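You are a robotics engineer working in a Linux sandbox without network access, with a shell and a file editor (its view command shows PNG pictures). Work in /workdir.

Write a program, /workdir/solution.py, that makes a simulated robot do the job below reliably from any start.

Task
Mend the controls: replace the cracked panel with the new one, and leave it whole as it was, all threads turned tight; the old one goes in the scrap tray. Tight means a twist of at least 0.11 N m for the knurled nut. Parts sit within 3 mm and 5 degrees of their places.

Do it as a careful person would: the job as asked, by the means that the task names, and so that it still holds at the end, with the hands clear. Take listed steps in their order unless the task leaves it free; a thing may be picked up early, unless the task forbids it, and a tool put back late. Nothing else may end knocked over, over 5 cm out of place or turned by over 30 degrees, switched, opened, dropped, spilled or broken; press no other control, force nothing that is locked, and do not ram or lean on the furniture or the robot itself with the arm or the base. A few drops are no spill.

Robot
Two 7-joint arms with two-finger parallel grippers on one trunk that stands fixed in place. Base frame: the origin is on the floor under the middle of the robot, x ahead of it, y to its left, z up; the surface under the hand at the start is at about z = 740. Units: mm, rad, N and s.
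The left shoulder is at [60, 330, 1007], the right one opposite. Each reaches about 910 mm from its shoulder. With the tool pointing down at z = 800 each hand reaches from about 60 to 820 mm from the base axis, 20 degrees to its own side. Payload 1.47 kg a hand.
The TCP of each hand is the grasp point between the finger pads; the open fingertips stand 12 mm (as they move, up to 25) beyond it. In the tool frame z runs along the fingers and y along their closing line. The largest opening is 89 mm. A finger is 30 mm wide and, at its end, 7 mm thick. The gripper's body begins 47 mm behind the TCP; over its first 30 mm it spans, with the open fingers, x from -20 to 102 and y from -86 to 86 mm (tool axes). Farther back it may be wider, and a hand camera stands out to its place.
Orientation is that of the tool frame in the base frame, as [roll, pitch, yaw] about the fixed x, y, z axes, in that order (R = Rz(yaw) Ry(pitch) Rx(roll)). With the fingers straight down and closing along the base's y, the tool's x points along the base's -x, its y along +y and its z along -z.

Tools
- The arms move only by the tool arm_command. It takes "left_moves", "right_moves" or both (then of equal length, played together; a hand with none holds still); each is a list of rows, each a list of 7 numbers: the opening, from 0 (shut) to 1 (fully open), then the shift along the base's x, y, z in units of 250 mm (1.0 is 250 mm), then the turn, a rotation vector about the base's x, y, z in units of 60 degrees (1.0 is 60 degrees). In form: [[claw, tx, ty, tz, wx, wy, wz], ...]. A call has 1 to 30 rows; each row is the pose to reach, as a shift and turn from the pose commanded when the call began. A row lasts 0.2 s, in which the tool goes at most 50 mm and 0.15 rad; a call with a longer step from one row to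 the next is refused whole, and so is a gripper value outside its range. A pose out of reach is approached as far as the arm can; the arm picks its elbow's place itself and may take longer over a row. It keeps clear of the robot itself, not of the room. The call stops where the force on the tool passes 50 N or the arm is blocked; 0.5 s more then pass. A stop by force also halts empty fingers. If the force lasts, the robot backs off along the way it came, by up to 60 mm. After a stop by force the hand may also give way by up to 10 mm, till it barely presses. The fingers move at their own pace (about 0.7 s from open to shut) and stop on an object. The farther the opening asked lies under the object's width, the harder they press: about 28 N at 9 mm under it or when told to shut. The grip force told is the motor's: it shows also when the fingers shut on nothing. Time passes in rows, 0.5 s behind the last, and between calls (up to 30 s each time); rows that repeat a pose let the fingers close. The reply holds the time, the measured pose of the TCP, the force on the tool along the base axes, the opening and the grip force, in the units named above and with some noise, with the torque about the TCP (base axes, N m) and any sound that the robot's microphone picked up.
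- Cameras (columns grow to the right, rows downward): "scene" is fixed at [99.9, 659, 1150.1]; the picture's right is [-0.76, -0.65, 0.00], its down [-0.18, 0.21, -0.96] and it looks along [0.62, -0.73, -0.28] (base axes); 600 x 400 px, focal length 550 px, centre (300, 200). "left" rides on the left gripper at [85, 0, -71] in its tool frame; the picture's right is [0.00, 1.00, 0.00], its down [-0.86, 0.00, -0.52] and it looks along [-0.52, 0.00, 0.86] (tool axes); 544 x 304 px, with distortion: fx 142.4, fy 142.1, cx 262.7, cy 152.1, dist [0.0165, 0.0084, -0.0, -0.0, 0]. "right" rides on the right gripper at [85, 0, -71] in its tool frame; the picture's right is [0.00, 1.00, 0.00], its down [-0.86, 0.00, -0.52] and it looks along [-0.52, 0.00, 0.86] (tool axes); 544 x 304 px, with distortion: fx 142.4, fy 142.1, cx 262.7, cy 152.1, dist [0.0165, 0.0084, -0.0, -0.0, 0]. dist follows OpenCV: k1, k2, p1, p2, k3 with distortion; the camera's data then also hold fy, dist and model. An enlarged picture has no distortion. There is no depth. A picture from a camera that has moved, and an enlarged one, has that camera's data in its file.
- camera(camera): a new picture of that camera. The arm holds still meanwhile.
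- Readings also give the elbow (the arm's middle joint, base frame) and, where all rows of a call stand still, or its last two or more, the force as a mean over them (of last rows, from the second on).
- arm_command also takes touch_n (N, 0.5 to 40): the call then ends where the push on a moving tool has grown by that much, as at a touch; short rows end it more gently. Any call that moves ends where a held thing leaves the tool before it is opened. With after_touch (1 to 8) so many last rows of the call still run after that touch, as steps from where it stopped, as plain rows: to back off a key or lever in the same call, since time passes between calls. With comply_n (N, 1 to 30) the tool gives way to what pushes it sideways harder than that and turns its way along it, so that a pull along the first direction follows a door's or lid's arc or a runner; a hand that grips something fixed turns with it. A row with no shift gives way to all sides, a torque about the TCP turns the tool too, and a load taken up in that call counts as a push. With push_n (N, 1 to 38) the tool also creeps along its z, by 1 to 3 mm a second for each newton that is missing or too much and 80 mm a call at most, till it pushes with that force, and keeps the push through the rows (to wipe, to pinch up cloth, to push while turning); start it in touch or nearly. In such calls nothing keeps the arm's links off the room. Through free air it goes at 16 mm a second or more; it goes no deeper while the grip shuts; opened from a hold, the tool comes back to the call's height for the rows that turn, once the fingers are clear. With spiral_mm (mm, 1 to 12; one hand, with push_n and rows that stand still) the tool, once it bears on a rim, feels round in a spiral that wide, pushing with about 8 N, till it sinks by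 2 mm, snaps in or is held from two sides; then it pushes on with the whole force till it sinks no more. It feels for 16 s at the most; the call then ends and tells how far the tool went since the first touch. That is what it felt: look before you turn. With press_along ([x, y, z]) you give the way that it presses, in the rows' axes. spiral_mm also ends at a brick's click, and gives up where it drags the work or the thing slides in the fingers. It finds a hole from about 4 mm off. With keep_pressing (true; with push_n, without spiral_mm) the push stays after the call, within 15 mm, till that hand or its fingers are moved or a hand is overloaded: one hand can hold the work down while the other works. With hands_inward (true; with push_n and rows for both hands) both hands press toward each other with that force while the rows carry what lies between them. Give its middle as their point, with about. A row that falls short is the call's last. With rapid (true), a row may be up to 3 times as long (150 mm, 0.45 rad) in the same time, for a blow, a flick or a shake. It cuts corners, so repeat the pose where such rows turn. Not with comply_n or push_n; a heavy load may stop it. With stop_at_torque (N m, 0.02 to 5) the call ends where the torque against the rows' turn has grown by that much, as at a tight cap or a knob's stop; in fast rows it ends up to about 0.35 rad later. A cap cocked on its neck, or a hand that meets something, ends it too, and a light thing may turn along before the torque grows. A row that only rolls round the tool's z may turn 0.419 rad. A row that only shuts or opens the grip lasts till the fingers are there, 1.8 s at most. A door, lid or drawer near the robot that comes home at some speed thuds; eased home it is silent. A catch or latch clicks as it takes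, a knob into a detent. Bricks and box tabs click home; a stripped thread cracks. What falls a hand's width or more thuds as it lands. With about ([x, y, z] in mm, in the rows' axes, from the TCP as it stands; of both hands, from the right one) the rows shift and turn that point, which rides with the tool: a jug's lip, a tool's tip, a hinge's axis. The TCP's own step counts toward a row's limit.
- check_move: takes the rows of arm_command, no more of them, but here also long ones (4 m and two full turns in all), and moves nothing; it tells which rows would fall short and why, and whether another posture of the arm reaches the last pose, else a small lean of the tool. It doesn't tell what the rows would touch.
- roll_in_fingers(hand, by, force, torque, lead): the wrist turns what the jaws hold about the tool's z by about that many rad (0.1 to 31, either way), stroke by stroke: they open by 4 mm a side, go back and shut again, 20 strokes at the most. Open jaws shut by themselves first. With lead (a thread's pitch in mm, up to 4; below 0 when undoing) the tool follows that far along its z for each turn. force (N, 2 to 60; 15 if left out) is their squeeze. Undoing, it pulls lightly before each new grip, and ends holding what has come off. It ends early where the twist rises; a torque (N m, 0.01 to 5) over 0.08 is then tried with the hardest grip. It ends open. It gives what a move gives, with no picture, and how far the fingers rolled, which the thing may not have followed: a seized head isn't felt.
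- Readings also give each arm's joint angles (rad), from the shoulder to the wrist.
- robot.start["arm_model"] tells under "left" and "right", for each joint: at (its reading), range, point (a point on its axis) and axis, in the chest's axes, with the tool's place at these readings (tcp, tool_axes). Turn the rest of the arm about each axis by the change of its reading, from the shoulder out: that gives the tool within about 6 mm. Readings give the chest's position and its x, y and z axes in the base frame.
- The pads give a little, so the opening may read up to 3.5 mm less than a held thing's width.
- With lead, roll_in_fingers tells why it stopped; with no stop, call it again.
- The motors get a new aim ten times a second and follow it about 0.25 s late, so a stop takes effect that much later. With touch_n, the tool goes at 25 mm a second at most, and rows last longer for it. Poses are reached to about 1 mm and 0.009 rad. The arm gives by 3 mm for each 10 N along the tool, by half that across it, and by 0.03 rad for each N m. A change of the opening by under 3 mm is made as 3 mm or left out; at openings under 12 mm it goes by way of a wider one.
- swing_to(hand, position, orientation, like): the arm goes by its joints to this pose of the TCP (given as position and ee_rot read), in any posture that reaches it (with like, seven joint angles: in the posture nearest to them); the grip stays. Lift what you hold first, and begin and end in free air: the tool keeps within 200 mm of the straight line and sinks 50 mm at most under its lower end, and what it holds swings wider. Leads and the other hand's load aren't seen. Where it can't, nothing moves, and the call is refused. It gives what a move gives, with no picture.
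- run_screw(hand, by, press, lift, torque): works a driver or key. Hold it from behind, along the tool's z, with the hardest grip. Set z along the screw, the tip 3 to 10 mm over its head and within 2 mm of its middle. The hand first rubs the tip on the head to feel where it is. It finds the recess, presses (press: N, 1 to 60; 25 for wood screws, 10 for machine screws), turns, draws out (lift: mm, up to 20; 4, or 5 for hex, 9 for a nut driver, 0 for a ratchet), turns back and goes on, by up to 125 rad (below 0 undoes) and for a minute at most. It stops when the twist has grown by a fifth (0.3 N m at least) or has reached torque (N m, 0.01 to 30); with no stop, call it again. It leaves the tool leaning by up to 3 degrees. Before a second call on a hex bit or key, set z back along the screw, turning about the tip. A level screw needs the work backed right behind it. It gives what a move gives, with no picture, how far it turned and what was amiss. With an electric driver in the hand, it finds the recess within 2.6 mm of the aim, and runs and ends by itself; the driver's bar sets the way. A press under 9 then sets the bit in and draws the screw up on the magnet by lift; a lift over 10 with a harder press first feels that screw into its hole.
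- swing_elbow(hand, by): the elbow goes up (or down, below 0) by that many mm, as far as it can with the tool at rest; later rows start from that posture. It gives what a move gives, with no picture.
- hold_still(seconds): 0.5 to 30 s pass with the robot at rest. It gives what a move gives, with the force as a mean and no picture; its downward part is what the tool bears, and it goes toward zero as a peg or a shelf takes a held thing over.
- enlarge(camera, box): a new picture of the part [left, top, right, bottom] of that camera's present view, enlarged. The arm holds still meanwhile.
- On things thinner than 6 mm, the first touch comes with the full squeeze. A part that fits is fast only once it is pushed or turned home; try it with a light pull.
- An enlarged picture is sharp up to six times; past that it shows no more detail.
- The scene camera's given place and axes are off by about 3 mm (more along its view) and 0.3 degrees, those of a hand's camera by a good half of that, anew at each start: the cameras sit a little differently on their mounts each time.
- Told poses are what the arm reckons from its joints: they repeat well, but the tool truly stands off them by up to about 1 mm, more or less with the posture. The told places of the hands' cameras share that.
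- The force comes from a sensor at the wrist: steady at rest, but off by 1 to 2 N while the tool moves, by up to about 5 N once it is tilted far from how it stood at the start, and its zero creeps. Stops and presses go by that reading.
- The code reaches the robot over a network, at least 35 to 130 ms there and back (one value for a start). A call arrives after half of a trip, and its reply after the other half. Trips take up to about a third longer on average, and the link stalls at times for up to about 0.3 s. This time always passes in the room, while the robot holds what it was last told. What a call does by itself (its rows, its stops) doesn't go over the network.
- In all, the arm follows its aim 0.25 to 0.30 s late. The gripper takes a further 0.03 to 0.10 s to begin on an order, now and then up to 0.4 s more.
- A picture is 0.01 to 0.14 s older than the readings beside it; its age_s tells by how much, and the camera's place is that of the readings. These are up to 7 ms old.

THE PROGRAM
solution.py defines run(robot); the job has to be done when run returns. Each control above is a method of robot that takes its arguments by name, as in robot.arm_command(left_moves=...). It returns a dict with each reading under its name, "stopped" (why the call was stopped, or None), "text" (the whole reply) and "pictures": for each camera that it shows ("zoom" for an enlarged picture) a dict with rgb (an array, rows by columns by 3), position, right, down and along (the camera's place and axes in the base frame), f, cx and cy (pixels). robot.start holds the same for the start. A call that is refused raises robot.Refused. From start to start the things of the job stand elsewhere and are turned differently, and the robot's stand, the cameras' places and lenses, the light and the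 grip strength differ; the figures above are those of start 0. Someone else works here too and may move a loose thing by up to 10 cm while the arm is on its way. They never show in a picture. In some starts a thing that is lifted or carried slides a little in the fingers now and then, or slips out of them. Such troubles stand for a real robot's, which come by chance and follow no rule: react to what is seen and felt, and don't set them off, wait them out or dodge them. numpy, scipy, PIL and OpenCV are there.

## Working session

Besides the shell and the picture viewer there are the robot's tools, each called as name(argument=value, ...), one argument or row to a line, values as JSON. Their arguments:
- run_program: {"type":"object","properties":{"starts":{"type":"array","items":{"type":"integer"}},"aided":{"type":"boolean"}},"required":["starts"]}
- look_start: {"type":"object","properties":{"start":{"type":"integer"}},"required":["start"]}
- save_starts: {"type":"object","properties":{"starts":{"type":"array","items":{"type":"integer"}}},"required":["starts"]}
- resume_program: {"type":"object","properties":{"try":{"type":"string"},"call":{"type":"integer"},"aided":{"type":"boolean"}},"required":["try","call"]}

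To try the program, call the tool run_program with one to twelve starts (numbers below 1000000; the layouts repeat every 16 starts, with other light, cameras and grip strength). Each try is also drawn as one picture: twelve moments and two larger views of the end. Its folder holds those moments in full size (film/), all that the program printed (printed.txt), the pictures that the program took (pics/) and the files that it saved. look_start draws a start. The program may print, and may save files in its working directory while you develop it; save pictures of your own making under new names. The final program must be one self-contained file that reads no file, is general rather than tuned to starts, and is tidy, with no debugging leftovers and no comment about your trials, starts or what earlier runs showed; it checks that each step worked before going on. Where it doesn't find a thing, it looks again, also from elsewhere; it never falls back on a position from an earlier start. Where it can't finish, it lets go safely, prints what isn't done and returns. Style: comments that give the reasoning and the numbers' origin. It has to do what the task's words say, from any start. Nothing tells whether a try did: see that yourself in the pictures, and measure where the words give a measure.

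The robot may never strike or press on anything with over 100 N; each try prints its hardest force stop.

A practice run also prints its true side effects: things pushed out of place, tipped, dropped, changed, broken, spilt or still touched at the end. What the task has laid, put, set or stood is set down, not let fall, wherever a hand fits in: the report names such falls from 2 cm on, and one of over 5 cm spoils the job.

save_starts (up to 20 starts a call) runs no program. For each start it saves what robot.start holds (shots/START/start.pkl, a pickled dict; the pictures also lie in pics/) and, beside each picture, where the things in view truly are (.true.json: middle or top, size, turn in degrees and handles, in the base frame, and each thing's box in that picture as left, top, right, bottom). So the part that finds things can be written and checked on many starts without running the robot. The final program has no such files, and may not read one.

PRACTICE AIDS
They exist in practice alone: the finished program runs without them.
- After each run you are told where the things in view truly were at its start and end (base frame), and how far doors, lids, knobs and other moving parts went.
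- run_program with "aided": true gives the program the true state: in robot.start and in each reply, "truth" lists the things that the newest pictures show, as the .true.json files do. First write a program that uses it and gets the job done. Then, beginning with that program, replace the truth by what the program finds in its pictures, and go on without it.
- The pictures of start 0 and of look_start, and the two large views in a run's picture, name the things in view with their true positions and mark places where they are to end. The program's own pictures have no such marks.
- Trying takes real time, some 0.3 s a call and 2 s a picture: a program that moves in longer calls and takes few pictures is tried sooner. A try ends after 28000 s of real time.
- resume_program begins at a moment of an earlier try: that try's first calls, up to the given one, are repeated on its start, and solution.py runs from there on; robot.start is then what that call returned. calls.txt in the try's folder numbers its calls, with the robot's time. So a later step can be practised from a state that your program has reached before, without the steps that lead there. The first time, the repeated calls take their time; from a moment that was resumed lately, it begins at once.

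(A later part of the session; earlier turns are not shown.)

```bash
cd /workdir && cat src/d_scene.py
```

```text
# ---- What is known of the bench, and the looking that keeps it true -----------
class Scene:
    def __init__(self, robot):
        self.left, self.right = Arm(robot, "left"), Arm(robot, "right")
        self.bench = BENCH_Z
        self.middle, self.direction = None, None    # of the panel's seat on the guitar's top
        self.tray = None                            # the middle of its floor, and its direction
        self.caps = [Part(kind, post) for post, kind in enumerate(CAPS)]
        self.nuts = [Part(NUT, post) for post in range(3)]
        self.old_panel, self.new_panel = Part(OLD_PANEL), Part(NEW_PANEL, fitted=False)
        self.body = self.rim = np.zeros((0, 3))     # points on the guitar's top, and on the tray's rim
        self.spots, self.room = None, None          # points on the bench, and the room around each

    def post(self, index, height=0.0):
        return self.middle + heading(self.direction) * HOLES[index] + UP * height

    def seat(self):
        """Centre and axis of a panel that is in its place."""
        return self.middle + UP * PANEL_H / 2, heading(self.direction)

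    def front(self):
        """The way from the row of posts to the free part of the bench."""
        across = heading(self.direction + np.pi / 2)
        return across * np.sign(across @ (self.left.shoulder - self.middle))

    def staging(self):
        """The open bench between the guitar and the right arm."""
        return self.middle + 180 * self.front() - 180 * heading(self.direction)

    def overhead(self, point):
        """The TCP's place for travelling: a held part clears the fitted caps by 12."""
        return at(point, self.bench + 117.0)

    def work_yaw(self):
        """Jaws closing along the row of posts, with the last joint well inside its range."""
        yaws = (self.direction + np.pi / 2, self.direction - np.pi / 2)
        return min(yaws, key=lambda yaw: abs(self.left.winding(self.middle, yaw) - np.pi))

    # ---- Room for the hand
    def others(self, part):
        """The centres of the other small parts, on their posts or loose."""
        return [self.post(other.post, 11 if other.kind is NUT else 25) if other.fitted else other.centre
                for other in self.caps + self.nuts if other is not part]

    def obstacles(self, part):
        """Points on top of all that is known to stand around, but that part."""
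        points = [self.body, self.rim]
        points += [centre + circle(11.0, 10.0, count=8)[:, :3] for centre in self.others(part)]
        points += [[self.post(index, height) for index in range(3) for height in (THREAD_TOP, SHAFT_TOP)]]
        panels = [self.seat()] + [(panel.centre, panel.axis) for panel in (self.old_panel, self.new_panel)
                                  if panel is not part and panel.centre is not None]
        points += [centre + axis * station + circle(PANEL_W / 2, PANEL_H / 2, count=12)[:, :3]
                   for centre, axis in panels for station in range(-60, 61, 20)]
        return np.concatenate(points)

    @staticmethod
    def crowding(obstacles, gap, position, yaw, lean=0.0):
        """How many obstacle points lie in the hand, which is taken as three boxes
        with a margin: the pads, their links, and the body with the camera."""
        x, y, z = ((obstacles - position) @ tool_axes(yaw, lean)).T
        pads = (abs(x) < 19) & (abs(y) < gap / 2 + 11) & (z < 24.5)
        links = (abs(x) < 21) & (abs(y) < gap / 2 + 35) & (z < -12)
        body = (x > -30) & (x < 108) & (abs(y) < 65) & (z < -42)
        return int((pads | links | body).sum())

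    def free_spot(self, arm, part, near, room, poses):
        """The bare place nearest to `near` that leaves that hand free in its poses(place)."""
        obstacles = self.obstacles(part)
        spots = self.spots[np.minimum(self.room, cKDTree(obstacles[:, :2]).query(self.spots[:, :2])[0]) > room]
        for spot in sorted((at(spot, self.bench) for spot in spots), key=lambda spot: apart(spot, near)):
            if all(arm.spare_reach(*pose) > 30 and not self.crowding(obstacles, 40, *pose) for pose in poses(spot)):
                return spot
        raise Unfinished("there is no free place on the bench")

    # ---- Viewpoints
    def hover(self, point, height, winding=OUTWARD):
        """Bring the open left hand over a point, or as near as it reaches."""
        arm = self.left
        arm.set_gap(FULL_GAP)
        arm.raise_elbow()
        place = np.array([max(point[0], 220.0), point[1], self.bench + height])    # clear of the trunk
        yaw = arm.yaw_for(place, winding)
        lean = -0.35 if winding == OUTWARD and arm.spare_reach(place, yaw) < 0 else 0.0
        while arm.spare_reach(place, yaw, lean) < 0 and apart(place, arm.shoulder) > 300:
            place = place + 10 * heading(bearing(arm.shoulder - place))
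        arm.move(place, yaw, lean, within=5, short=100)

    def overviews(self, point):
        """Wide pictures from over a point, and then from around it."""
        for offset in ((0, 0, 0), (-90, 110, 0), (-90, -110, 0), (-170, 0, 0)):
            self.hover(point + offset, 260)
            yield self.left.look()

    def three_views(self, points, margin):
        """Enlarged pictures from three sides, each about 35 degrees off the upright."""
        middle = np.mean(points, axis=0)
        yaw = self.left.yaw_for(middle, OUTWARD)
        views = []
        for turn in np.radians([-60, 0, 60]):
            self.hover(middle + CAMERA_SIDE * heading(yaw) - 150 * heading(yaw + turn), 150)
            views.append(self.left.look_at(points, margin))
        return views

    # ---- The guitar
    def survey(self):
        """Find the controls roughly, and the bare bench in front of them."""
        ahead = np.array([540.0, 30.0, 0.0])    # the middle of what both hands reach
        for view in self.overviews(ahead):
            plan = Plan(view, at(ahead, self.bench + BODY_H + PANEL_H), 450, 2.0)
            controls = find_controls(plan)
            if controls:
                break
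        else:
            raise Unfinished("the cracked panel is not to be seen")
        self.middle, self.direction = at(controls[0], self.bench + BODY_H), controls[1]
        free = at(self.middle + 170 * self.front(), self.bench)
        self.hover(free, 260)
        plan = Plan(self.left.look(), free, 350, 5.0)
        self.spots, self.room = plan.points.reshape(-1, 3), plan.room().ravel()

    def map_guitar(self):
        """With the camera over the guitar its walls are hidden, so the teal patch and the
        seat, which reaches its edge, make its true outline; glare cuts gaps of up to 50 mm.
        What is not teal within that stands about a panel's height on it."""
        self.hover(self.middle, 240, INWARD)
        top = Plan(self.left.look(), self.middle, 400, 4.0)
        seat = cKDTree(np.linspace(self.post(0), self.post(2))).query(top.points)[0] < PANEL_W / 2 + 4
        outline = binary_fill_holes(top.closed(top.teal | seat, 50))
        self.body = (top.points + UP * PANEL_H * ~top.teal[..., None])[outline]

    def calibrate(self):
        """The camera sits about 2 mm and 0.2 degrees off its told place, too much for
        the posts: fit its mount to the knobs' bright discs, seen from six sides."""
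        arm = self.left
        top_z = self.bench + BODY_H + THREAD_TOP + KNOB.height
        tops = [at(self.post(index), top_z) for index in (0, 1)]
        seen = []
        for winding, height in ((OUTWARD, 180), (OUTWARD, 110), (2.2, 110), (INWARD, 180), (INWARD, 110), (5.3, 110)):
            self.hover(np.mean(tops, axis=0), height, winding)
            view = arm.look_at(tops, 22)
            for index in (0, 1):
                disc = match(view, circle(KNOB_DISC_R, 0.0, +1), tops[index], level(11))
                if disc.score > 0.5:
                    tops[index] = disc.place
                    seen.append((view.picture, index, view.project(disc.place)))
        if len(seen) < 9:
            raise Mishap("the knobs are not seen from enough sides")

        def misfit(unknown):
            """Each term in units of its likely error."""
            places = unknown[6:].reshape(2, 3)
            views = [(View(picture, unknown[:6]), places[index], uv) for picture, index, uv in seen]
            off = [(view.project(place) - uv) * view.pixel_size(place) / 0.15 for view, place, uv in views]
            return np.r_[np.ravel(off), unknown[:3] / 1.7, unknown[3:6] / 0.003, (places[:, 2] - top_z) / 0.3]

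        fit = least_squares(misfit, np.r_[arm.mount, tops[0], tops[1]],
                            x_scale=np.r_[np.ones(3), np.full(3, 0.002), np.ones(6)])
        note("calibrated", fit.x[:6], len(seen), fit.cost, self.bench)
        # With 26 terms for 12 unknowns, a sound fit costs about 7.
        if fit.cost > 40:
            raise Mishap("the views of the knobs do not agree")
        arm.mount = fit.x[:6]
        first, second = fit.x[6:].reshape(2, 3)
        self.direction = bearing(second - first)
        self.middle = at((first + second) / 2 - heading(self.direction) * HOLES[:2].mean(), self.bench + BODY_H)

    def locate_posts(self, index):
        """Measure the seat anew from over that post, as the guitar creeps under the work.
        A wide search only tells where to look closely."""
        arm, known = self.left, (self.middle, self.direction)
        cap_on, nut_on = ([part.fitted for part in parts] for parts in (self.caps, self.nuts))
        for span, back in ((4, 0), (12, 20), (4, 20), (32, -20), (4, -20)):
            arm.move(self.overhead(self.post(index) + back * self.front()) + UP * (8 + abs(back)), self.work_yaw())
            if back:
                arm.set_gap(FULL_GAP)    # or the fingers hide the outer posts
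            view = arm.look_at([self.post(i, height) for i in range(3) for height in (8, 30)], 10 + span)
            fit = find_posts(view, self.middle, self.direction, cap_on, nut_on, span)
            note("posts", (fit.place - self.middle)[:2], fit.turned, fit.score, cap_on=cap_on, nut_on=nut_on, middle=self.middle, direction=self.direction)
            self.middle, self.direction = fit.place, self.direction + fit.turned
            if span == 4:
                # A true fit scores over 0.35, a false one under 0.2.
                if fit.score > 0.28:
                    return view
                self.middle, self.direction = known
        raise Mishap("the posts are not to be seen")

    def nut_height(self, nut):
        """How far a nut on its post stands over the panel."""
        view = self.locate_posts(nut.post)
        seat = self.post(nut.post, PANEL_H + NUT.height / 2)
        outline = part_outline(NUT, seat - view.eye)
        fit = match(view, outline, seat + UP * 4, [UP * 6, heading(self.direction) * 0.5])
        note("nut height", fit.place[2] - seat[2], fit.score, seat=seat)
        if fit.score < 0.15:
            nut.fitted, nut.centre = False, seat
            raise Mishap("the nut is not on its post")
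        return fit.place[2] - seat[2]

    # ---- The tray and the panels
    def locate_tray(self):
        # The red patch ends where the tray's rounded rim is widest, 3 mm under its top.
        around = self.tray[0] if self.tray else self.middle - 150 * heading(self.direction)
        around = at(around, self.bench + TRAY_H - 3)
        for view in self.overviews(around):
            plan = Plan(view, around, 400, 2.0)
            for bar in plan.bars(plan.red, 12, TRAY_L, TRAY_W, 45):
                self.hover(bar.middle, 200)
                ends = [bar.middle + heading(bar.direction) * station for station in (-60, 60)]
                plan = Plan(self.left.look_at(ends, 80), bar.middle, 160, 1.0)
                for close in plan.bars(plan.red, 12, TRAY_L, TRAY_W, 45):
                    self.tray = at(close.middle, self.bench + TRAY_FLOOR), close.direction
                    sides = [heading(close.direction + turn) * (size / 2 - 2)
                             for turn, size in zip(np.arange(4) * np.pi / 2, (TRAY_L, TRAY_W) * 2)]
                    self.rim = np.concatenate([close.middle + UP * 3 + np.linspace(side - other, side + other, 40)
                                               for side, other in zip(sides, sides[1:] + sides[:1])])
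                    note("tray", self.tray[0], np.degrees(close.direction), close.misfit, dev_off("scrap tray", self.tray[0]))
                    return
        raise Unfinished("the scrap tray is not to be seen")

    def locate_panel(self, panel):
        """Measure a loose panel's place, height and slope."""
        # Halfway between lying on the bench and lying on the guitar.
        last = self.middle - 130 * heading(self.direction) if panel.centre is None else panel.centre
        last = at(last, self.bench + 28)
        for view, reach in zip(self.overviews(last), (220, 220, 350, 350)):
            bar = find_panel(view, panel.kind, last, reach)
            note("bar", panel.kind.name, bar and (bar.middle, np.degrees(bar.direction), bar.misfit))
            if bar is None:
                continue
            # How long it looks tells roughly how high it lies: on the shafts at the highest.
            sight = bar.middle - view.eye
            z = np.clip(view.eye[2] + sight[2] * PANEL_L / bar.length, self.bench + 8, self.bench + 75)
            middle = view.eye + sight * (z - view.eye[2]) / sight[2]
            views = self.three_views([middle + heading(bar.direction) * station for station in (-60, 60)], 58)
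            rows = [row for row in (find_marks(view, panel.kind, middle, bar.direction) for view in views) if row]
            if len(rows) > 1 and self.read_marks(panel, rows, last):
                return
        raise Mishap(f"the {panel.kind.name} is not to be seen")

    def read_marks(self, panel, rows, last):
        """Whether the ends and holes in these views make a panel; if so, its pose is now known."""
        pairs = [sorted(fits, key=lambda fit: -fit.score)[:2] for fits in zip(*rows)]
        ends, holes = np.split(np.array([crossing(pair) for pair in pairs]), [2])
        centre, span = ends.mean(0), ends[1] - ends[0]
        if apart(holes[0], holes[1]) < apart(holes[1], holes[2]):
            holes = holes[::-1]
        axis = unit(holes[2] - holes[0])
        tops = holes - HOLES[:, None] * axis
        note("holes", tops.mean(0), axis, np.ptp(tops, axis=0).max(), min(pair[1].score for pair in pairs[2:]), dev_off(panel.kind.name, tops.mean(0) - UP * 4), "ends", np.linalg.norm(span), dev_off(panel.kind.name, centre))
        if np.linalg.norm(centre - self.seat()[0]) < 9 and abs(np.sin(bearing(span) - self.direction)) < 0.07:
            # On the posts its holes are filled, but then its place is known.
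            self.locate_posts(1)
            panel.fitted, (panel.centre, panel.axis) = True, self.seat()
        elif np.ptp(tops, axis=0).max() < 3.5 and min(pair[1].score for pair in pairs[2:]) > 0.3:
            # Holes score over 0.6 in a panel that lies flat, and under 0.2 in one that leans.
            panel.centre, panel.axis = tops.mean(0) - UP * PANEL_H / 2, axis
        elif abs(np.linalg.norm(span) - PANEL_L) < 16 and apart(centre, last) < 150:
            # Of a leaning panel mostly the upper part is seen.
            panel.centre, panel.axis = at(centre, max(centre[2] - 8, self.bench + PANEL_H / 2)), unit(span)
        else:
            return False
        return True

    # ---- Small loose parts
    def stands(self, part):
        """Whether a parked part is where it was left; if so, its centre is now exact."""
        arm, kind = self.left, part.kind
        arm.move(self.overhead(part.centre), self.work_yaw())
        view = arm.look_at([part.centre], 25)
        fit = match(view, part_outline(kind, part.centre - view.eye), part.centre, level(13))
        note("stands", kind.name, (fit.place - part.centre)[:2], fit.score, dev_off(kind.name, fit.place))
        part.parked = fit.score > kind.sure
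        if part.parked:
            part.centre, part.axis = fit.place, UP
        return part.parked

    def examine(self, part, sighting):
        """Whether the part lies on that line of sight; if so, its centre and axis are now
        known.  Of three views the worst is left out: something may stand in the way."""
        kind, guess = part.kind, sighting.place
        sight = unit(guess - sighting.view.eye)
        views = self.three_views([guess - 15 * sight, guess + 15 * sight], 25)
        _, fits = find_loose(views, kind, guess, [22 * sight, *level(1.5)], postures(kind), coarse=True)
        axis, fits = find_loose(views, kind, crossing(fits[:2]), level(1.5), postures(kind, 72))
        centre, score = crossing(fits[:2]), (fits[0].score + fits[1].score) / 2
        note("examine", kind.name, guess, centre, axis, score, dev_off(kind.name, centre), [fit.score for fit in fits], sighting.score, sight=sight)
        if score < kind.sure or min(np.linalg.norm(centre - other) for other in self.others(part)) < 9:
            return False
        part.centre, part.axis = centre, axis
        return True

    def grounds(self, point, reach):
        """How high over the bench a part lies within that reach: on it, on the guitar, or either."""
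        distances = cKDTree(self.body[:, :2]).query((point + np.array(grid(reach, 1)))[:, :2])[0]
        return {BODY_H + 12 if distance < 3 else 8 for distance in distances}

    def search(self, part):
        """Look for a part that has fallen or was moved, tile by tile in ever wider rings
        around its last place, and then once more from the opposite side."""
        self.map_guitar()
        for winding in (OUTWARD, INWARD):
            ruled_out = self.others(part)
            for tile in (at(part.centre + offset, self.bench) for offset in grid(96, 3)):
                # The leaflet stands behind the guitar, and the trunk at the origin.
                if (self.middle - tile) @ self.front() > 130 or tile[0] < 220:
                    continue
                cells = [tile + [x, y, 0] for x in (-36, -12, 12, 36) for y in (-36, -12, 12, 36)]
                cells = [cell + UP * height for cell in cells for height in self.grounds(cell, 12)]
                self.hover(tile, 170, winding)
                view = self.left.look_at(cells, 26)
                found = sightings(view, part.kind, cells)
                note("tile", part.kind.name, tile[:2], [(round(f.score, 2), f.place.round()) for f in found[:3]], len(found), tile=tile)
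                for fit in found:
                    if (fit.score > 0.75 * part.kind.sure and round(fit.place[2] - self.bench) in self.grounds(fit.place, 6)
                            and all(view.miss(fit.place, other) > 8 for other in ruled_out)):
                        if self.examine(part, fit):
                            return
                        ruled_out.append(fit.place)
        raise Unfinished(f"the {part.kind.name} is not to be found")
```

```bash
cd /workdir && cat src/e_hands.py
```

```text
# ---- Taking things up and setting them down -----------------------------------
class Hands(Scene):
    def retire(self, arm):
        """Wait at the arm's own side, out of the other's way and pictures."""
        place = np.array([300.0, 480.0 * arm.sign, 1050.0])
        if apart(arm.position, place) > 20:
            arm.move(at(arm.position, max(arm.position[2], self.bench + 200)), within=10)
            arm.move(place, arm.yaw_for(place, 1.6), within=10)

    def rise(self, arm):
        if arm.position[2] < self.overhead(arm.position)[2] - 5:
            arm.move(self.overhead(arm.position))

    def release(self, arm):
        """Open by enough to leave whatever lies between the jaws, and go straight up."""
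        if arm.position[2] < self.overhead(arm.position)[2] - 5:
            arm.set_gap(arm.gap + 12)
            self.rise(arm)

    def clear_hands(self):
        """From any state to empty hands in free air, with the right one out of the way."""
        for arm in (self.right, self.left):
            if arm.load is None:
                self.release(arm)
            elif (arm is self.left and arm.load in self.caps + self.nuts
                  and arm.spare_reach(arm.position, self.work_yaw()) > 0):
                self.park(arm.load)
            else:
                self.lay_aside(arm)
        self.retire(self.right)

    def approach(self, arm, place, yaw, lean, gap):
        """Come over a place, with the other hand out of the way; a steep lean comes last."""
        self.retire(self.left if arm is self.right else self.right)
        arm.move(self.overhead(place), yaw, lean if abs(lean) < 0.3 else 0.0, within=1.5)
        arm.set_gap(gap)
        arm.move(self.overhead(place), yaw, lean, within=1.5)

    def take(self, arm, part, place, yaw, lean=0.0, width=None, lift=18, **options):
        """Come down around a thing, shut the jaws and draw it slowly upward."""
        part.parked = False
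        part.failed_grips.append((place, yaw))
        self.approach(arm, place, yaw, lean, (width or part.kind.width) + JAW_ROOM)
        if arm.feel_down(place[2] + 8, 5.0, 5.0) or arm.feel_down(place[2] + 1, 4.0, 2.0):
            raise Mishap(f"the fingers met something on their way to the {part.kind.name}")
        arm.move(place, within=0.5)
        arm.grasp(part, **options)
        part.failed_grips = []
        arm.shift(lift, 2.0, **options)

    def set_down(self, arm, z, force=2.0):
        """Lower the load to where the TCP is due at that height, and let go once it bears."""
        # It may have slid in the fingers, so the touch can come early or late.
        arm.feel_down(z + 12, 6.0, 5.0)
        if not arm.feel_down(z - 8, force):
            raise Mishap(f"the {arm.load.kind.name} finds nothing to rest on")
        note("set down", arm.load.kind.name, arm.position[2] - z)
        self.release(arm)

    # ---- Small parts
    def carry(self, place):
        """Bring the held part over a place, keeping low: if it slips, it won't bounce far."""
        arm = self.left
        obstacles = self.obstacles(arm.load)
        way = np.linspace(arm.position, place, min(int(apart(arm.position, place) / 10) + 2, 30))
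        # The part's foot goes 5 mm over all that is within the pads' 30 mm, and slopes down
        # from there; a part that has strayed unseen is 25 mm high at the most.
        beyond = np.maximum(np.linalg.norm(way[:, None, :2] - obstacles[:, :2], axis=2) - 30, 0.0)
        way[:, 2] = np.maximum((obstacles[:, 2] - 1.5 * beyond).max(1), self.bench + 25) + 5 + KNOB.grip
        arm.move(way[0])
        arm.move(way[0], self.work_yaw())
        arm.follow(way)

    def park(self, part):
        """Stand the held part on the bench in front of its post."""
        arm, grip = self.left, UP * part.kind.grip
        spot = self.free_spot(arm, part, self.post(part.post) + 135 * self.front(), 52,
                              lambda spot: [(spot + grip, self.work_yaw())])
        self.carry(spot)
        self.set_down(arm, (spot + grip)[2])
        part.centre = at(part.centre, self.bench + part.kind.height / 2)
        if not self.stands(part):
            raise Mishap(f"the {part.kind.name} does not stand where it was put")

    def grips(self, arm, part):
        """The ways to take a loose part from above as it lies, each with a cost: best is
        the plainest one that leaves the fingers room and has not failed before."""
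        kind, obstacles = part.kind, self.obstacles(part)
        height = NUT.grip - kind.width / 2 if part.lying() else kind.grip - kind.height / 2
        for turn in np.radians(np.arange(-180, 180, 15)):
            yaw = turn + (bearing(part.axis) if part.lying() else self.work_yaw())
            askew = turn * part.lying()
            width = kind.width * abs(np.cos(askew)) + kind.height * abs(np.sin(askew))
            # Next to a wall, the part goes between the pads' edges instead of their middles.
            # Far off, the hand leans and takes it between the pads' lower corners.
            for offset, lean in ((0, 0), (6, 0), (-6, 0), (11, 0), (-11, 0), (9, -0.29), (-9, 0.29)):
                tips = part.centre + UP * (height - SHUT_TIP + PAD_HALF_WIDTH * abs(lean)) + heading(yaw) * offset
                place = tips - SHUT_TIP * tool_axes(yaw, lean)[:, 2]
                if arm.spare_reach(place, yaw, lean) > 0:
                    failed = sum(apart(place, other) < 4 and abs(np.sin(yaw - tried)) < 0.2
                                 for other, tried in part.failed_grips)
                    crowded = self.crowding(obstacles, width + JAW_ROOM, place, yaw, lean)
                    awkward = (abs(offset) / 2 + 4 * abs(np.sin(askew)) + 4 * abs(np.sin(2 * askew))
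                               + abs(wrap(yaw - self.work_yaw())) + 600 * abs(lean))
                    yield 100 * failed + 10 * crowded + awkward, (place, yaw, lean, width)

    def pick(self, part):
        """Take a loose part with the left hand; beyond its reach, the right one helps."""
        grips = [(cost + 150 * (arm is self.right), arm, grip)
                 for arm in (self.left, self.right) for cost, grip in self.grips(arm, part)]
        if not grips:
            raise Unfinished(f"the {part.kind.name} lies out of reach")
        _, arm, grip = min(grips, key=lambda choice: choice[0])
        note("pick", part.kind.name, arm.side, _, (grip[0] - part.centre)[:2], np.degrees(wrap(grip[1])), grip[2:])
        self.take(arm, part, *grip)
        if arm is self.right or arm.lean:
            raise Mishap(f"the {part.kind.name} must first be laid within reach")

    def turn_over(self, part):
        """Bring a fallen part one step nearer to standing.

        The hand takes it leaning 58 degrees toward its top and lets it go leaning 32
        the other way, as far as the camera clears the bench.  That needs room and a
        top that points sideways, so the part is first laid down that way.
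        """
        arm, kind, centre = self.left, part.kind, part.centre
        side = self.direction + np.pi * (np.sin(self.direction) < 0)
        taking, leaving = np.radians(58), np.radians(-32)
        height = kind.width / 2 if part.lying() else kind.height / 2

        def pose(spot, yaw, lean):
            """A pad's corner is 1 mm over the bench, and the part's centre 2.5 mm inside its end."""
            tips = 1.0 + PAD_HALF_WIDTH * np.sin(abs(lean))
            along = (height - 1.0 - PAD_HALF_WIDTH * np.sin(taking) - 2.5 * np.cos(taking)) / np.sin(taking)
            axes = tool_axes(yaw, lean)
            return at(spot - along * axes[:, 0] + 2.5 * axes[:, 2], self.bench + tips) - SHUT_TIP * axes[:, 2], yaw, lean

        spot = self.free_spot(arm, part, self.middle + 170 * self.front(), 60,
                              lambda spot: [pose(spot, side, taking), pose(spot, side, leaving),
                                            (spot + UP * kind.grip, side + np.pi)])
        yaw = bearing(part.axis) if part.lying() else side
        if kind is NUT and np.cos(yaw - side) < 0:
            yaw += np.pi
        if apart(centre, spot) > 30 or abs(wrap(yaw - side)) > 0.45:
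            self.pick(part)
            yaw = arm.easy_yaw(spot, arm.yaw + side - yaw) if part.lying() else self.work_yaw()
            self.carry(spot)
            arm.move(arm.position, yaw)
            self.set_down(arm, self.bench + NUT.grip)
        else:
            self.take(arm, part, *pose(centre, yaw, taking))
            place, _, _ = pose(centre, yaw, leaving)
            arm.move(place + UP * 25, yaw, leaving)
            self.set_down(arm, place[2])
            arm.move(self.overhead(centre), yaw)
            part.centre = centre

    def fetch(self, part):
        """Take up a loose part, wherever and however it has come to lie."""
        # A knob on its head needs three calls of turn_over; the rest is for parts that roll.
        for _ in range(8):
            if not (part.parked and self.stands(part)):
                self.search(part)
            if part.axis[2] > 0.5:
                self.pick(part)
                return
            self.turn_over(part)
        raise Mishap(f"the {part.kind.name} does not stay upright")

    # ---- Panels
    @staticmethod
    def panel_pose(centre, axis, grip):
        """TCP, yaw and lean for holding a panel there, with the pads' lowest corner
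        1 mm over its underside.  A grip is (station, lean, end toward the camera)."""
        station, lean, end = grip
        yaw = bearing(axis * end)
        clear = 1.0 + PAD_HALF_WIDTH * (np.sin(abs(lean)) + abs(axis[2]))
        tips = centre + axis * station + UP * (clear - PANEL_H / 2)
        return tips - tool_axes(yaw, lean)[:, 2] * tip_length(PANEL_W), yaw, lean

    def plan_grip(self, arm, panel, *goals):
        """The cost of the least awkward grip with which the arm reaches a panel where it
        lies and at the goal, a centre and an axis; and that grip."""
        obstacles = np.zeros((0, 3)) if panel.fitted else self.obstacles(panel)
        plans = [(np.inf, None)]
        for grip in product((0, 15, -15, 30, -30, 40, -40), np.radians([0, 5, -5, 10, -10, 15, -15]), (1, -1)):
            poses = [self.panel_pose(centre + UP * lift, axis, grip)
                     for centre, axis in ((panel.centre, panel.axis), *goals) for lift in (0, 80)]
            if min(arm.spare_reach(*pose) for pose in poses) > 0:
                crowded = self.crowding(obstacles, PANEL_W + JAW_ROOM, *poses[0])
                plans.append((30 * np.log1p(crowded) + abs(grip[0]) / 4 + abs(np.degrees(grip[1])), grip))
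        return min(plans, key=lambda plan: plan[0])

    def take_panel(self, arm, panel, goals):
        """Lift a panel with a grip that serves at one of the goals, and return both.  If
        there is none, or only a poor one, either hand first lays the panel elsewhere."""
        plans = [(rank * 20, *self.plan_grip(arm, panel, goal), arm, goal) for rank, goal in enumerate(goals)]
        plans += [(120, *self.plan_grip(helper, panel), helper, None) for helper in (self.left, self.right)]
        _, _, grip, arm, goal = min(plans, key=lambda plan: plan[0] + plan[1])
        if grip is None:
            raise Unfinished(f"the {panel.kind.name} lies out of reach")
        note("grip", grip, arm.side, [round(plan[0] + plan[1], 0) for plan in plans])
        pose = self.panel_pose(panel.centre, panel.axis, grip)
        if not panel.fitted and any(apart(pose[0], place) < 45 for place, _ in panel.failed_grips):
            self.draw_out(arm, panel, *pose)
            raise Mishap(f"the {panel.kind.name} first had to be slid into the open")
        # Giving way sideways keeps the guitar from being dragged by its posts.
        self.take(arm, panel, *pose, lift=34, comply_n=2)
        if goal is None or arm.gap < PANEL_W - 5:
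            raise Mishap(f"the {panel.kind.name} must first be laid flat and within reach")
        self.rise(arm)
        return grip, goal

    def draw_out(self, arm, panel, place, yaw, lean):
        """Where the fingers find no room beside a fallen panel, press them on it and slide it away."""
        obstacles = self.obstacles(panel) - panel.centre
        obstacles = obstacles[obstacles[:, 2] > -2]

        def beside(shift, length, width):
            along, across = (abs((obstacles - shift) @ way) for way in (panel.axis, np.cross(UP, panel.axis)))
            return ((along < length / 2) & (across < width / 2)).sum()

        # Least in its way, then most room for the fingers, then nearest to the open bench.
        way = min(grid(15, 3)[1:], key=lambda way: 5 * sum(beside(way * share, 150, 38) for share in (0.5, 1.0))
                  + beside(way, 60, 80) + apart(panel.centre + way, self.staging()) / 10)
        panel.failed_grips = []
        self.approach(arm, place, yaw, lean, 0.0)
        if arm.feel_down(place[2] - 5, 3.0, 3.0):
            arm.command([(way * share, np.zeros(3)) for share in np.clip(np.arange(-3, 16) / 15, 0, 1)],
                        push_n=6, press_along=[0, 0, -1])
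            note("drawn", way, arm.force, arm.stopped[:60])

    def lay_aside(self, arm):
        """Lay the load on the bench where both hands reach it and a panel has room."""
        load = arm.load
        spot = self.free_spot(arm, load, self.staging(), PANEL_L / 2 + 12,
                              lambda spot: [(spot + UP * 25, arm.easy_yaw(spot, arm.yaw), arm.lean)])
        load.axis = heading(arm.easy_yaw(spot, arm.yaw))
        place, yaw, lean = self.panel_pose(spot + UP * PANEL_H / 2, load.axis, (0, arm.lean, 1))
        if arm.gap > load.kind.width - 20:
            self.lower_panel(arm, place, yaw, lean)
            return
        # The jaws turn a leaning panel upright.  It then hangs up to 30 mm deeper and
        # comes down on its edge, and one finger tips it over.
        arm.move(self.overhead(arm.position) + UP * 30)
        arm.move(self.overhead(place) + UP * 30, yaw, lean)
        arm.feel_down(place[2], 4.0, 4.0)
        arm.set_gap(70)
        arm.follow(np.linspace(arm.position, arm.position + 50 * heading(yaw + np.pi / 2), 12))
        self.release(arm)

    def lower_panel(self, arm, place, yaw, lean):
        self.rise(arm)
        arm.move(self.overhead(place), yaw, lean)
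        # A panel that hangs askew swings level in the pads under about 3 N.
        self.set_down(arm, place[2], force=5.0)
```

```bash
cd /workdir && cat src/f_job.py; cat build.py chk.py
```

```text
# ---- The steps of the job -----------------------------------------------------
class Job(Hands):
    def prepare(self):
        self.survey()
        self.feel_bench()
        self.calibrate()
        self.map_guitar()
        self.locate_tray()
        self.locate_panel(self.new_panel)

    def feel_bench(self):
        """All heights are reckoned from the bench, and pictures alone don't give that."""
        arm, yaw = self.left, self.work_yaw()
        spot = self.free_spot(arm, None, self.middle + 135 * self.front(), 52, lambda spot: [(spot + UP * 25, yaw)])
        arm.set_gap(30)
        arm.move(self.overhead(spot), yaw)
        length = tip_length(arm.gap)
        if arm.feel_down(spot[2] + length + 12, 6.0, 5.0) or not arm.feel_down(spot[2] + length - 12, 2.0):
            raise Mishap("the bench is not felt where it should be")
        self.bench = arm.position[2] - length
        self.middle = at(self.middle, self.bench + BODY_H)
        self.rise(arm)

    # ---- Taking apart
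    def remove(self, part):
        """Take a cap or nut off its post and park it."""
        if part.fitted and part.kind is NUT:
            self.undo(part)
        elif part.fitted:
            self.locate_posts(part.post)
            self.take(self.left, part, self.post(part.post, THREAD_TOP + part.kind.grip), self.work_yaw())
        elif not part.parked:
            self.fetch(part)
        self.clear_hands()

    def roll_nut(self, nut, height, by, **options):
        """One spell of rolling a nut that stands that high over the panel.

        The hand creeps upward as it rolls, till the pads ride off the nut.  So spells
        are short, and each begins with the fingertips up to 2 mm below the nut's foot.
        """
        arm = self.left
        tips = max(height - 2.0, 1.0)
        # Going down, the hand follows the thread only as far as the panel leaves room.
        lead = -PITCH if by < 0 else float(np.clip((tips - 1.0) * 2 * np.pi / by, 0.01, PITCH))
        arm.set_gap(NUT.width + 9)
        place = self.post(nut.post, PANEL_H + tips + tip_length(NUT.width))
        if arm.position[2] > place[2] + 10:
            arm.move(self.overhead(place), within=1.5)
            if arm.feel_down(place[2] + 1, 4.0, 3.0):
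                raise Mishap("the fingers met something on their way to the nut")
        arm.move(place, within=0.6)
        rolled = arm.roll(by, lead=lead, **options)
        if "nothing" in arm.stopped:
            raise Mishap("the jaws lost the nut")
        return rolled

    def undo(self, nut):
        arm = self.left
        height = self.nut_height(nut)
        # The thread is 8 mm long, which is five spells of a turn and a half.
        for _ in range(8):
            rolled = self.roll_nut(nut, height, -3 * np.pi, force=25, torque=0.5)
            if "still held" in arm.stopped:
                arm.grasp(nut)
                arm.shift(18, 2.0)
                return
            height = min(height + abs(rolled) * PITCH / (2 * np.pi), THREAD_TOP - PANEL_H)
        raise Mishap("the nut does not come off")

    def scrap_old_panel(self):
        """One that has slipped into the tray is taken up again and laid down properly."""
        arm, panel = self.right, self.old_panel
        self.locate_tray()
        if panel.fitted:
            self.locate_posts(1)
            panel.centre, panel.axis = self.seat()
        else:
            self.locate_panel(panel)
        floor, direction = self.tray
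        ways = sorted((heading(direction), -heading(direction)), key=lambda way: -way[0])
        grip, goal = self.take_panel(arm, panel, [(floor + UP * PANEL_H / 2, way) for way in ways])
        self.lower_panel(arm, *self.panel_pose(*goal, grip))
        self.retire(arm)
        self.locate_panel(panel)
        if apart(panel.centre, floor) > 30 or panel.centre[2] > floor[2] + PANEL_H:
            raise Mishap("the cracked panel does not lie in the tray")

    # ---- Putting together
    def slide_on(self, z, slack):
        """Lower the load over its posts, till the TCP is within `slack` of that height.

        It may catch on the shafts' ends and again on the threads' shoulders.  A yielding
        push comes first, as feeling around drags the guitar once the load is on.
        """
        arm = self.left
        arm.feel_down(z - 4, 3.0)
        note("on", arm.load.kind.name, arm.position[2] - z, arm.stopped[:20], p=arm.position)
        for way in ({"comply_n": 1}, {"spiral_mm": 3}) * 2:
            if arm.position[2] > z + slack:
                arm.press(8, press_along=[0, 0, -1], **way)
                note("worked", way, arm.position[2] - z, arm.position[:2] - LOG[-2]["k"]["p"][:2], arm.force, p=arm.position)
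        if arm.position[2] > z + slack:
            raise Mishap(f"the {arm.load.kind.name} does not go on")

    def press_home(self, part, top):
        """The pads can slide under a push, so the shut fingertips feel whether a part's
        top is at its height, and press it if not; a cap's catch lies 4 mm higher."""
        arm, due = self.left, top + UP * tip_length(0)
        arm.set_gap(0)
        for _ in range(3):
            arm.move(self.overhead(due), self.work_yaw(), within=0.8)
            if not arm.feel_down(due[2] - 4, 3.0) or arm.position[2] > due[2] + 12:
                part.fitted = False
                raise Mishap(f"the {part.kind.name} is not in its place")
            note("top", part.kind.name, arm.position - due, arm.force)
            if arm.position[2] < due[2] + 1.0:
                self.rise(arm)
                return
            arm.press(28, comply_n=2)
        raise Mishap(f"the {part.kind.name} does not go home")

    def put_on_posts(self, panel):
        arm = self.left
        try:
            self.locate_posts(1)
        except Mishap:
            # A panel that has slipped may lie on the shafts and hide them.
            if apart(panel.centre, self.middle) > 100:
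                raise
        self.locate_panel(panel)
        grip, (centre, axis) = self.take_panel(arm, panel, [self.seat()])
        seat, yaw, lean = self.panel_pose(centre, axis, grip)
        arm.move(self.overhead(seat), yaw, lean, within=1.0)

        # The holes leave 0.6 mm around the threads: see how the panel sits in the hand.
        goal = self.middle + UP * PANEL_H
        top = goal + arm.position - seat
        view = arm.look_at([top + axis * station for station in (-60, 60)], 30)
        top, along, score = find_held_panel(view, top, axis)
        note("holes in hand", top - (goal + arm.position - seat), np.degrees(along[2]), score)
        if score < panel.kind.sure:
            raise Mishap("the new panel has shifted in the fingers")
        turn = Rotation.from_rotvec(np.cross(along, axis))
        seat, axes = goal + turn.apply(arm.position - top), turn.as_matrix() @ arm.axes
        yaw = bearing(axes[:, 1]) - np.pi / 2
        arm.move(self.overhead(seat), yaw, -np.arcsin(axes[:, 2] @ heading(yaw)))
        arm.move(seat + UP * (SHAFT_TOP + 4), within=0.4)
        self.slide_on(seat[2], 5.0)
        self.release(arm)
        panel.fitted, (panel.centre, panel.axis) = True, self.seat()

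    def fit_new_panel(self):
        if not self.new_panel.fitted:
            self.put_on_posts(self.new_panel)
        self.press_home(self.new_panel, (self.post(0, PANEL_H) + self.post(1, PANEL_H)) / 2)

    def put_on_post(self, part, slack):
        """Lower a part over its shaft, till its foot is within `slack` of the thread's top."""
        arm, kind = self.left, part.kind
        self.locate_posts(part.post)
        self.fetch(part)
        self.carry(self.post(part.post))

        # The jaws centre it one way; the picture tells where it sits along the pads.
        centre = part.centre
        view = arm.look_at([centre], 25)
        slides = [arm.axes[:, 0] * 8, arm.axes[:, 1] * 0.5]
        fit = match(view, part_outline(kind, centre - view.eye), centre, slides)
        offset = (fit.place - centre) @ arm.axes[:, 0]
        note("held", kind.name, offset, fit.score)
        if fit.score < 0.8 * kind.sure or abs(offset) > 2.5:
            raise Mishap(f"the {kind.name} has shifted in the fingers")
        seat = self.post(part.post, THREAD_TOP + kind.grip) - offset * arm.axes[:, 0]
        arm.move(seat + UP * (SHAFT_TOP - THREAD_TOP + 3), within=0.4)
        self.slide_on(seat[2], slack)
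        part.fitted = True

    def fit_nut(self, nut):
        if nut.fitted:
            height = self.nut_height(nut)
        else:
            self.put_on_post(nut, 4.0)
            height = THREAD_TOP - PANEL_H
        # 0.16 N m is well over the 0.11 asked for and just under what the pads hold;
        # where they slip first and the twist never gets there, a little less will do.
        stops = 0
        for torque in [0.16] * 8 + [0.145] * 2 + [0.13] * 2:
            rolled = self.roll_nut(nut, height, 3 * np.pi if height > 0.5 else 3, force=20, torque=torque)
            height = max(height - rolled * PITCH / (2 * np.pi), 0.0)
            # A stop counts once a fresh grip gets no farther.
            stops = stops + 1 if "rose to the torque" in self.left.stopped else 0
            if stops > 1 and rolled < 1.5:
                break
        self.release(self.left)
        if self.nut_height(nut) > 1.5:
            self.undo(nut)
            raise Mishap("the nut did not run down its thread")
        if not stops:
            raise Mishap("the nut does not get tight")

    def fit_cap(self, cap):
        arm = self.left
        if cap.fitted:
            self.locate_posts(cap.post)
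        else:
            self.put_on_post(cap, 8.0)
            # Caps click home at about 15 N.
            arm.press(20, comply_n=2)
            note("pushed", arm.force)
            self.release(arm)
        self.press_home(cap, self.post(cap.post, THREAD_TOP + cap.kind.height))

    def finish(self):
        """With the caps back on, the posts' outline is that of the whole controls."""
        self.left.set_gap(FULL_GAP)
        self.locate_posts(1)
        self.retire(self.left)

    def steps(self):
        def each(text, action, parts):
            return [(text.format(f"{part.kind.name} at post {part.post + 1}"), partial(action, part)) for part in parts]

        return [("find the controls", self.prepare),
                *each("pull off the {}", self.remove, self.caps),
                *each("undo the {}", self.remove, self.nuts),
                ("lay the cracked panel in the scrap tray", self.scrap_old_panel),
                ("put on the new panel", self.fit_new_panel),
                *each("turn the {} tight", self.fit_nut, self.nuts),
                *each("press on the {}", self.fit_cap, self.caps),
                ("look the work over", self.finish)]

    def persist(self, step):
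        for _ in range(16):
            try:
                self.clear_hands()
                step()
                return
            except Mishap as mishap:
                print(f"Once more, as {mishap}.")
        raise Unfinished("one step has failed again and again")

    def give_up(self):
        """Set down what is held, if that can still be done, and take the hands away."""
        for action in (self.clear_hands, self.clear_hands, partial(self.release, self.left),
                       partial(self.retire, self.left)):
            try:
                action()
            except (Mishap, Unfinished, self.left.robot.Refused) as trouble:
                print(f"While letting go: {trouble}.")


def run(robot):
    job = Job(robot)
    steps = job.steps()
    for number, (_, step) in enumerate(steps):
        try:
            job.persist(step)
        except (Unfinished, robot.Refused) as trouble:
            job.give_up()
            print(f"Stopped, as {trouble}. Not done: " + "; ".join(text for text, _ in steps[number:]) + ".")
            return
    print("The new panel is on, its nuts are tight, the caps are home and the old panel is in the tray.")
import sys,glob,pickle,base64,re
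# build.py final | dev [stop=STEP] [resume=RUN:STEP]
src=''.join(open(f).read() for f in sorted(glob.glob('src/[a-y]*_*.py')))
opt=dict(a.split('=',1) for a in sys.argv[2:])
if sys.argv[1]=='final':
    src=''.join(l for l in src.splitlines(True) if not l.lstrip().startswith('note('))
else:
    res=None
    if 'resume' in opt:
        run,step=opt['resume'].split(':'); step=int(step)
        n,blob=pickle.load(open(glob.glob(f'runs/{run}/**/log.pkl',recursive=True)[0],'rb'))['snaps'][step]
        res=(step,n,base64.b64encode(blob).decode()); print('resume call',n)
    src+=open('src/z_dev.py').read()+f'\nSTOP={int(opt.get("stop",99))!r}\nRESUME={res!r}\n'
    if 'extra' in opt: src+=open(opt['extra']).read()
open('solution.py','w').write(src); compile(src,'s','exec'); print(len(src.splitlines()),'lines')
import ast,builtins,sys,collections
src=open('solution.py').read(); t=ast.parse(src)
defined=set(dir(builtins))
for n in ast.walk(t):
    if isinstance(n,(ast.FunctionDef,ast.ClassDef)): defined.add(n.name)
    elif isinstance(n,ast.Name) and isinstance(n.ctx,ast.Store): defined.add(n.id)
    elif isinstance(n,ast.arg): defined.add(n.arg)
    elif isinstance(n,ast.alias): defined.add((n.asname or n.name).split('.')[0])
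    elif isinstance(n,ast.ExceptHandler) and n.name: defined.add(n.name)
loads=collections.Counter(n.id for n in ast.walk(t) if isinstance(n,ast.Name) and isinstance(n.ctx,ast.Load))
attrs=collections.Counter(n.attr for n in ast.walk(t) if isinstance(n,ast.Attribute))
print('undefined',sorted(set(loads)-defined))
print('unused top',[n for n in defined-set(dir(builtins)) if n not in loads and n not in attrs and not n.startswith('_')])
meth={n.name for n in ast.walk(t) if isinstance(n,ast.FunctionDef)}|{n.attr for n in ast.walk(t) if isinstance(n,ast.Attribute) and isinstance(n.ctx,ast.Store)}
print('unknown attrs',sorted({n.attr for n in ast.walk(t) if isinstance(n,ast.Attribute) and isinstance(n.value,ast.Name) and n.value.id in('self','arm','job','part') and n.attr not in meth}))
for f in ast.walk(t):
    if isinstance(f,ast.FunctionDef):
        st={n.id for n in ast.walk(f) if isinstance(n,ast.Name) and isinstance(n.ctx,ast.Store)}|{a.arg for a in f.args.args}
        ld={n.id for n in ast.walk(f) if isinstance(n,ast.Name) and isinstance(n.ctx,ast.Load)}
        u=st-ld-{'_','self'}
        if u: print('unused in',f.name,u)
print('long lines',[i+1 for i,l in enumerate(src.split('\n')) if len(l)>120][:30])
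```

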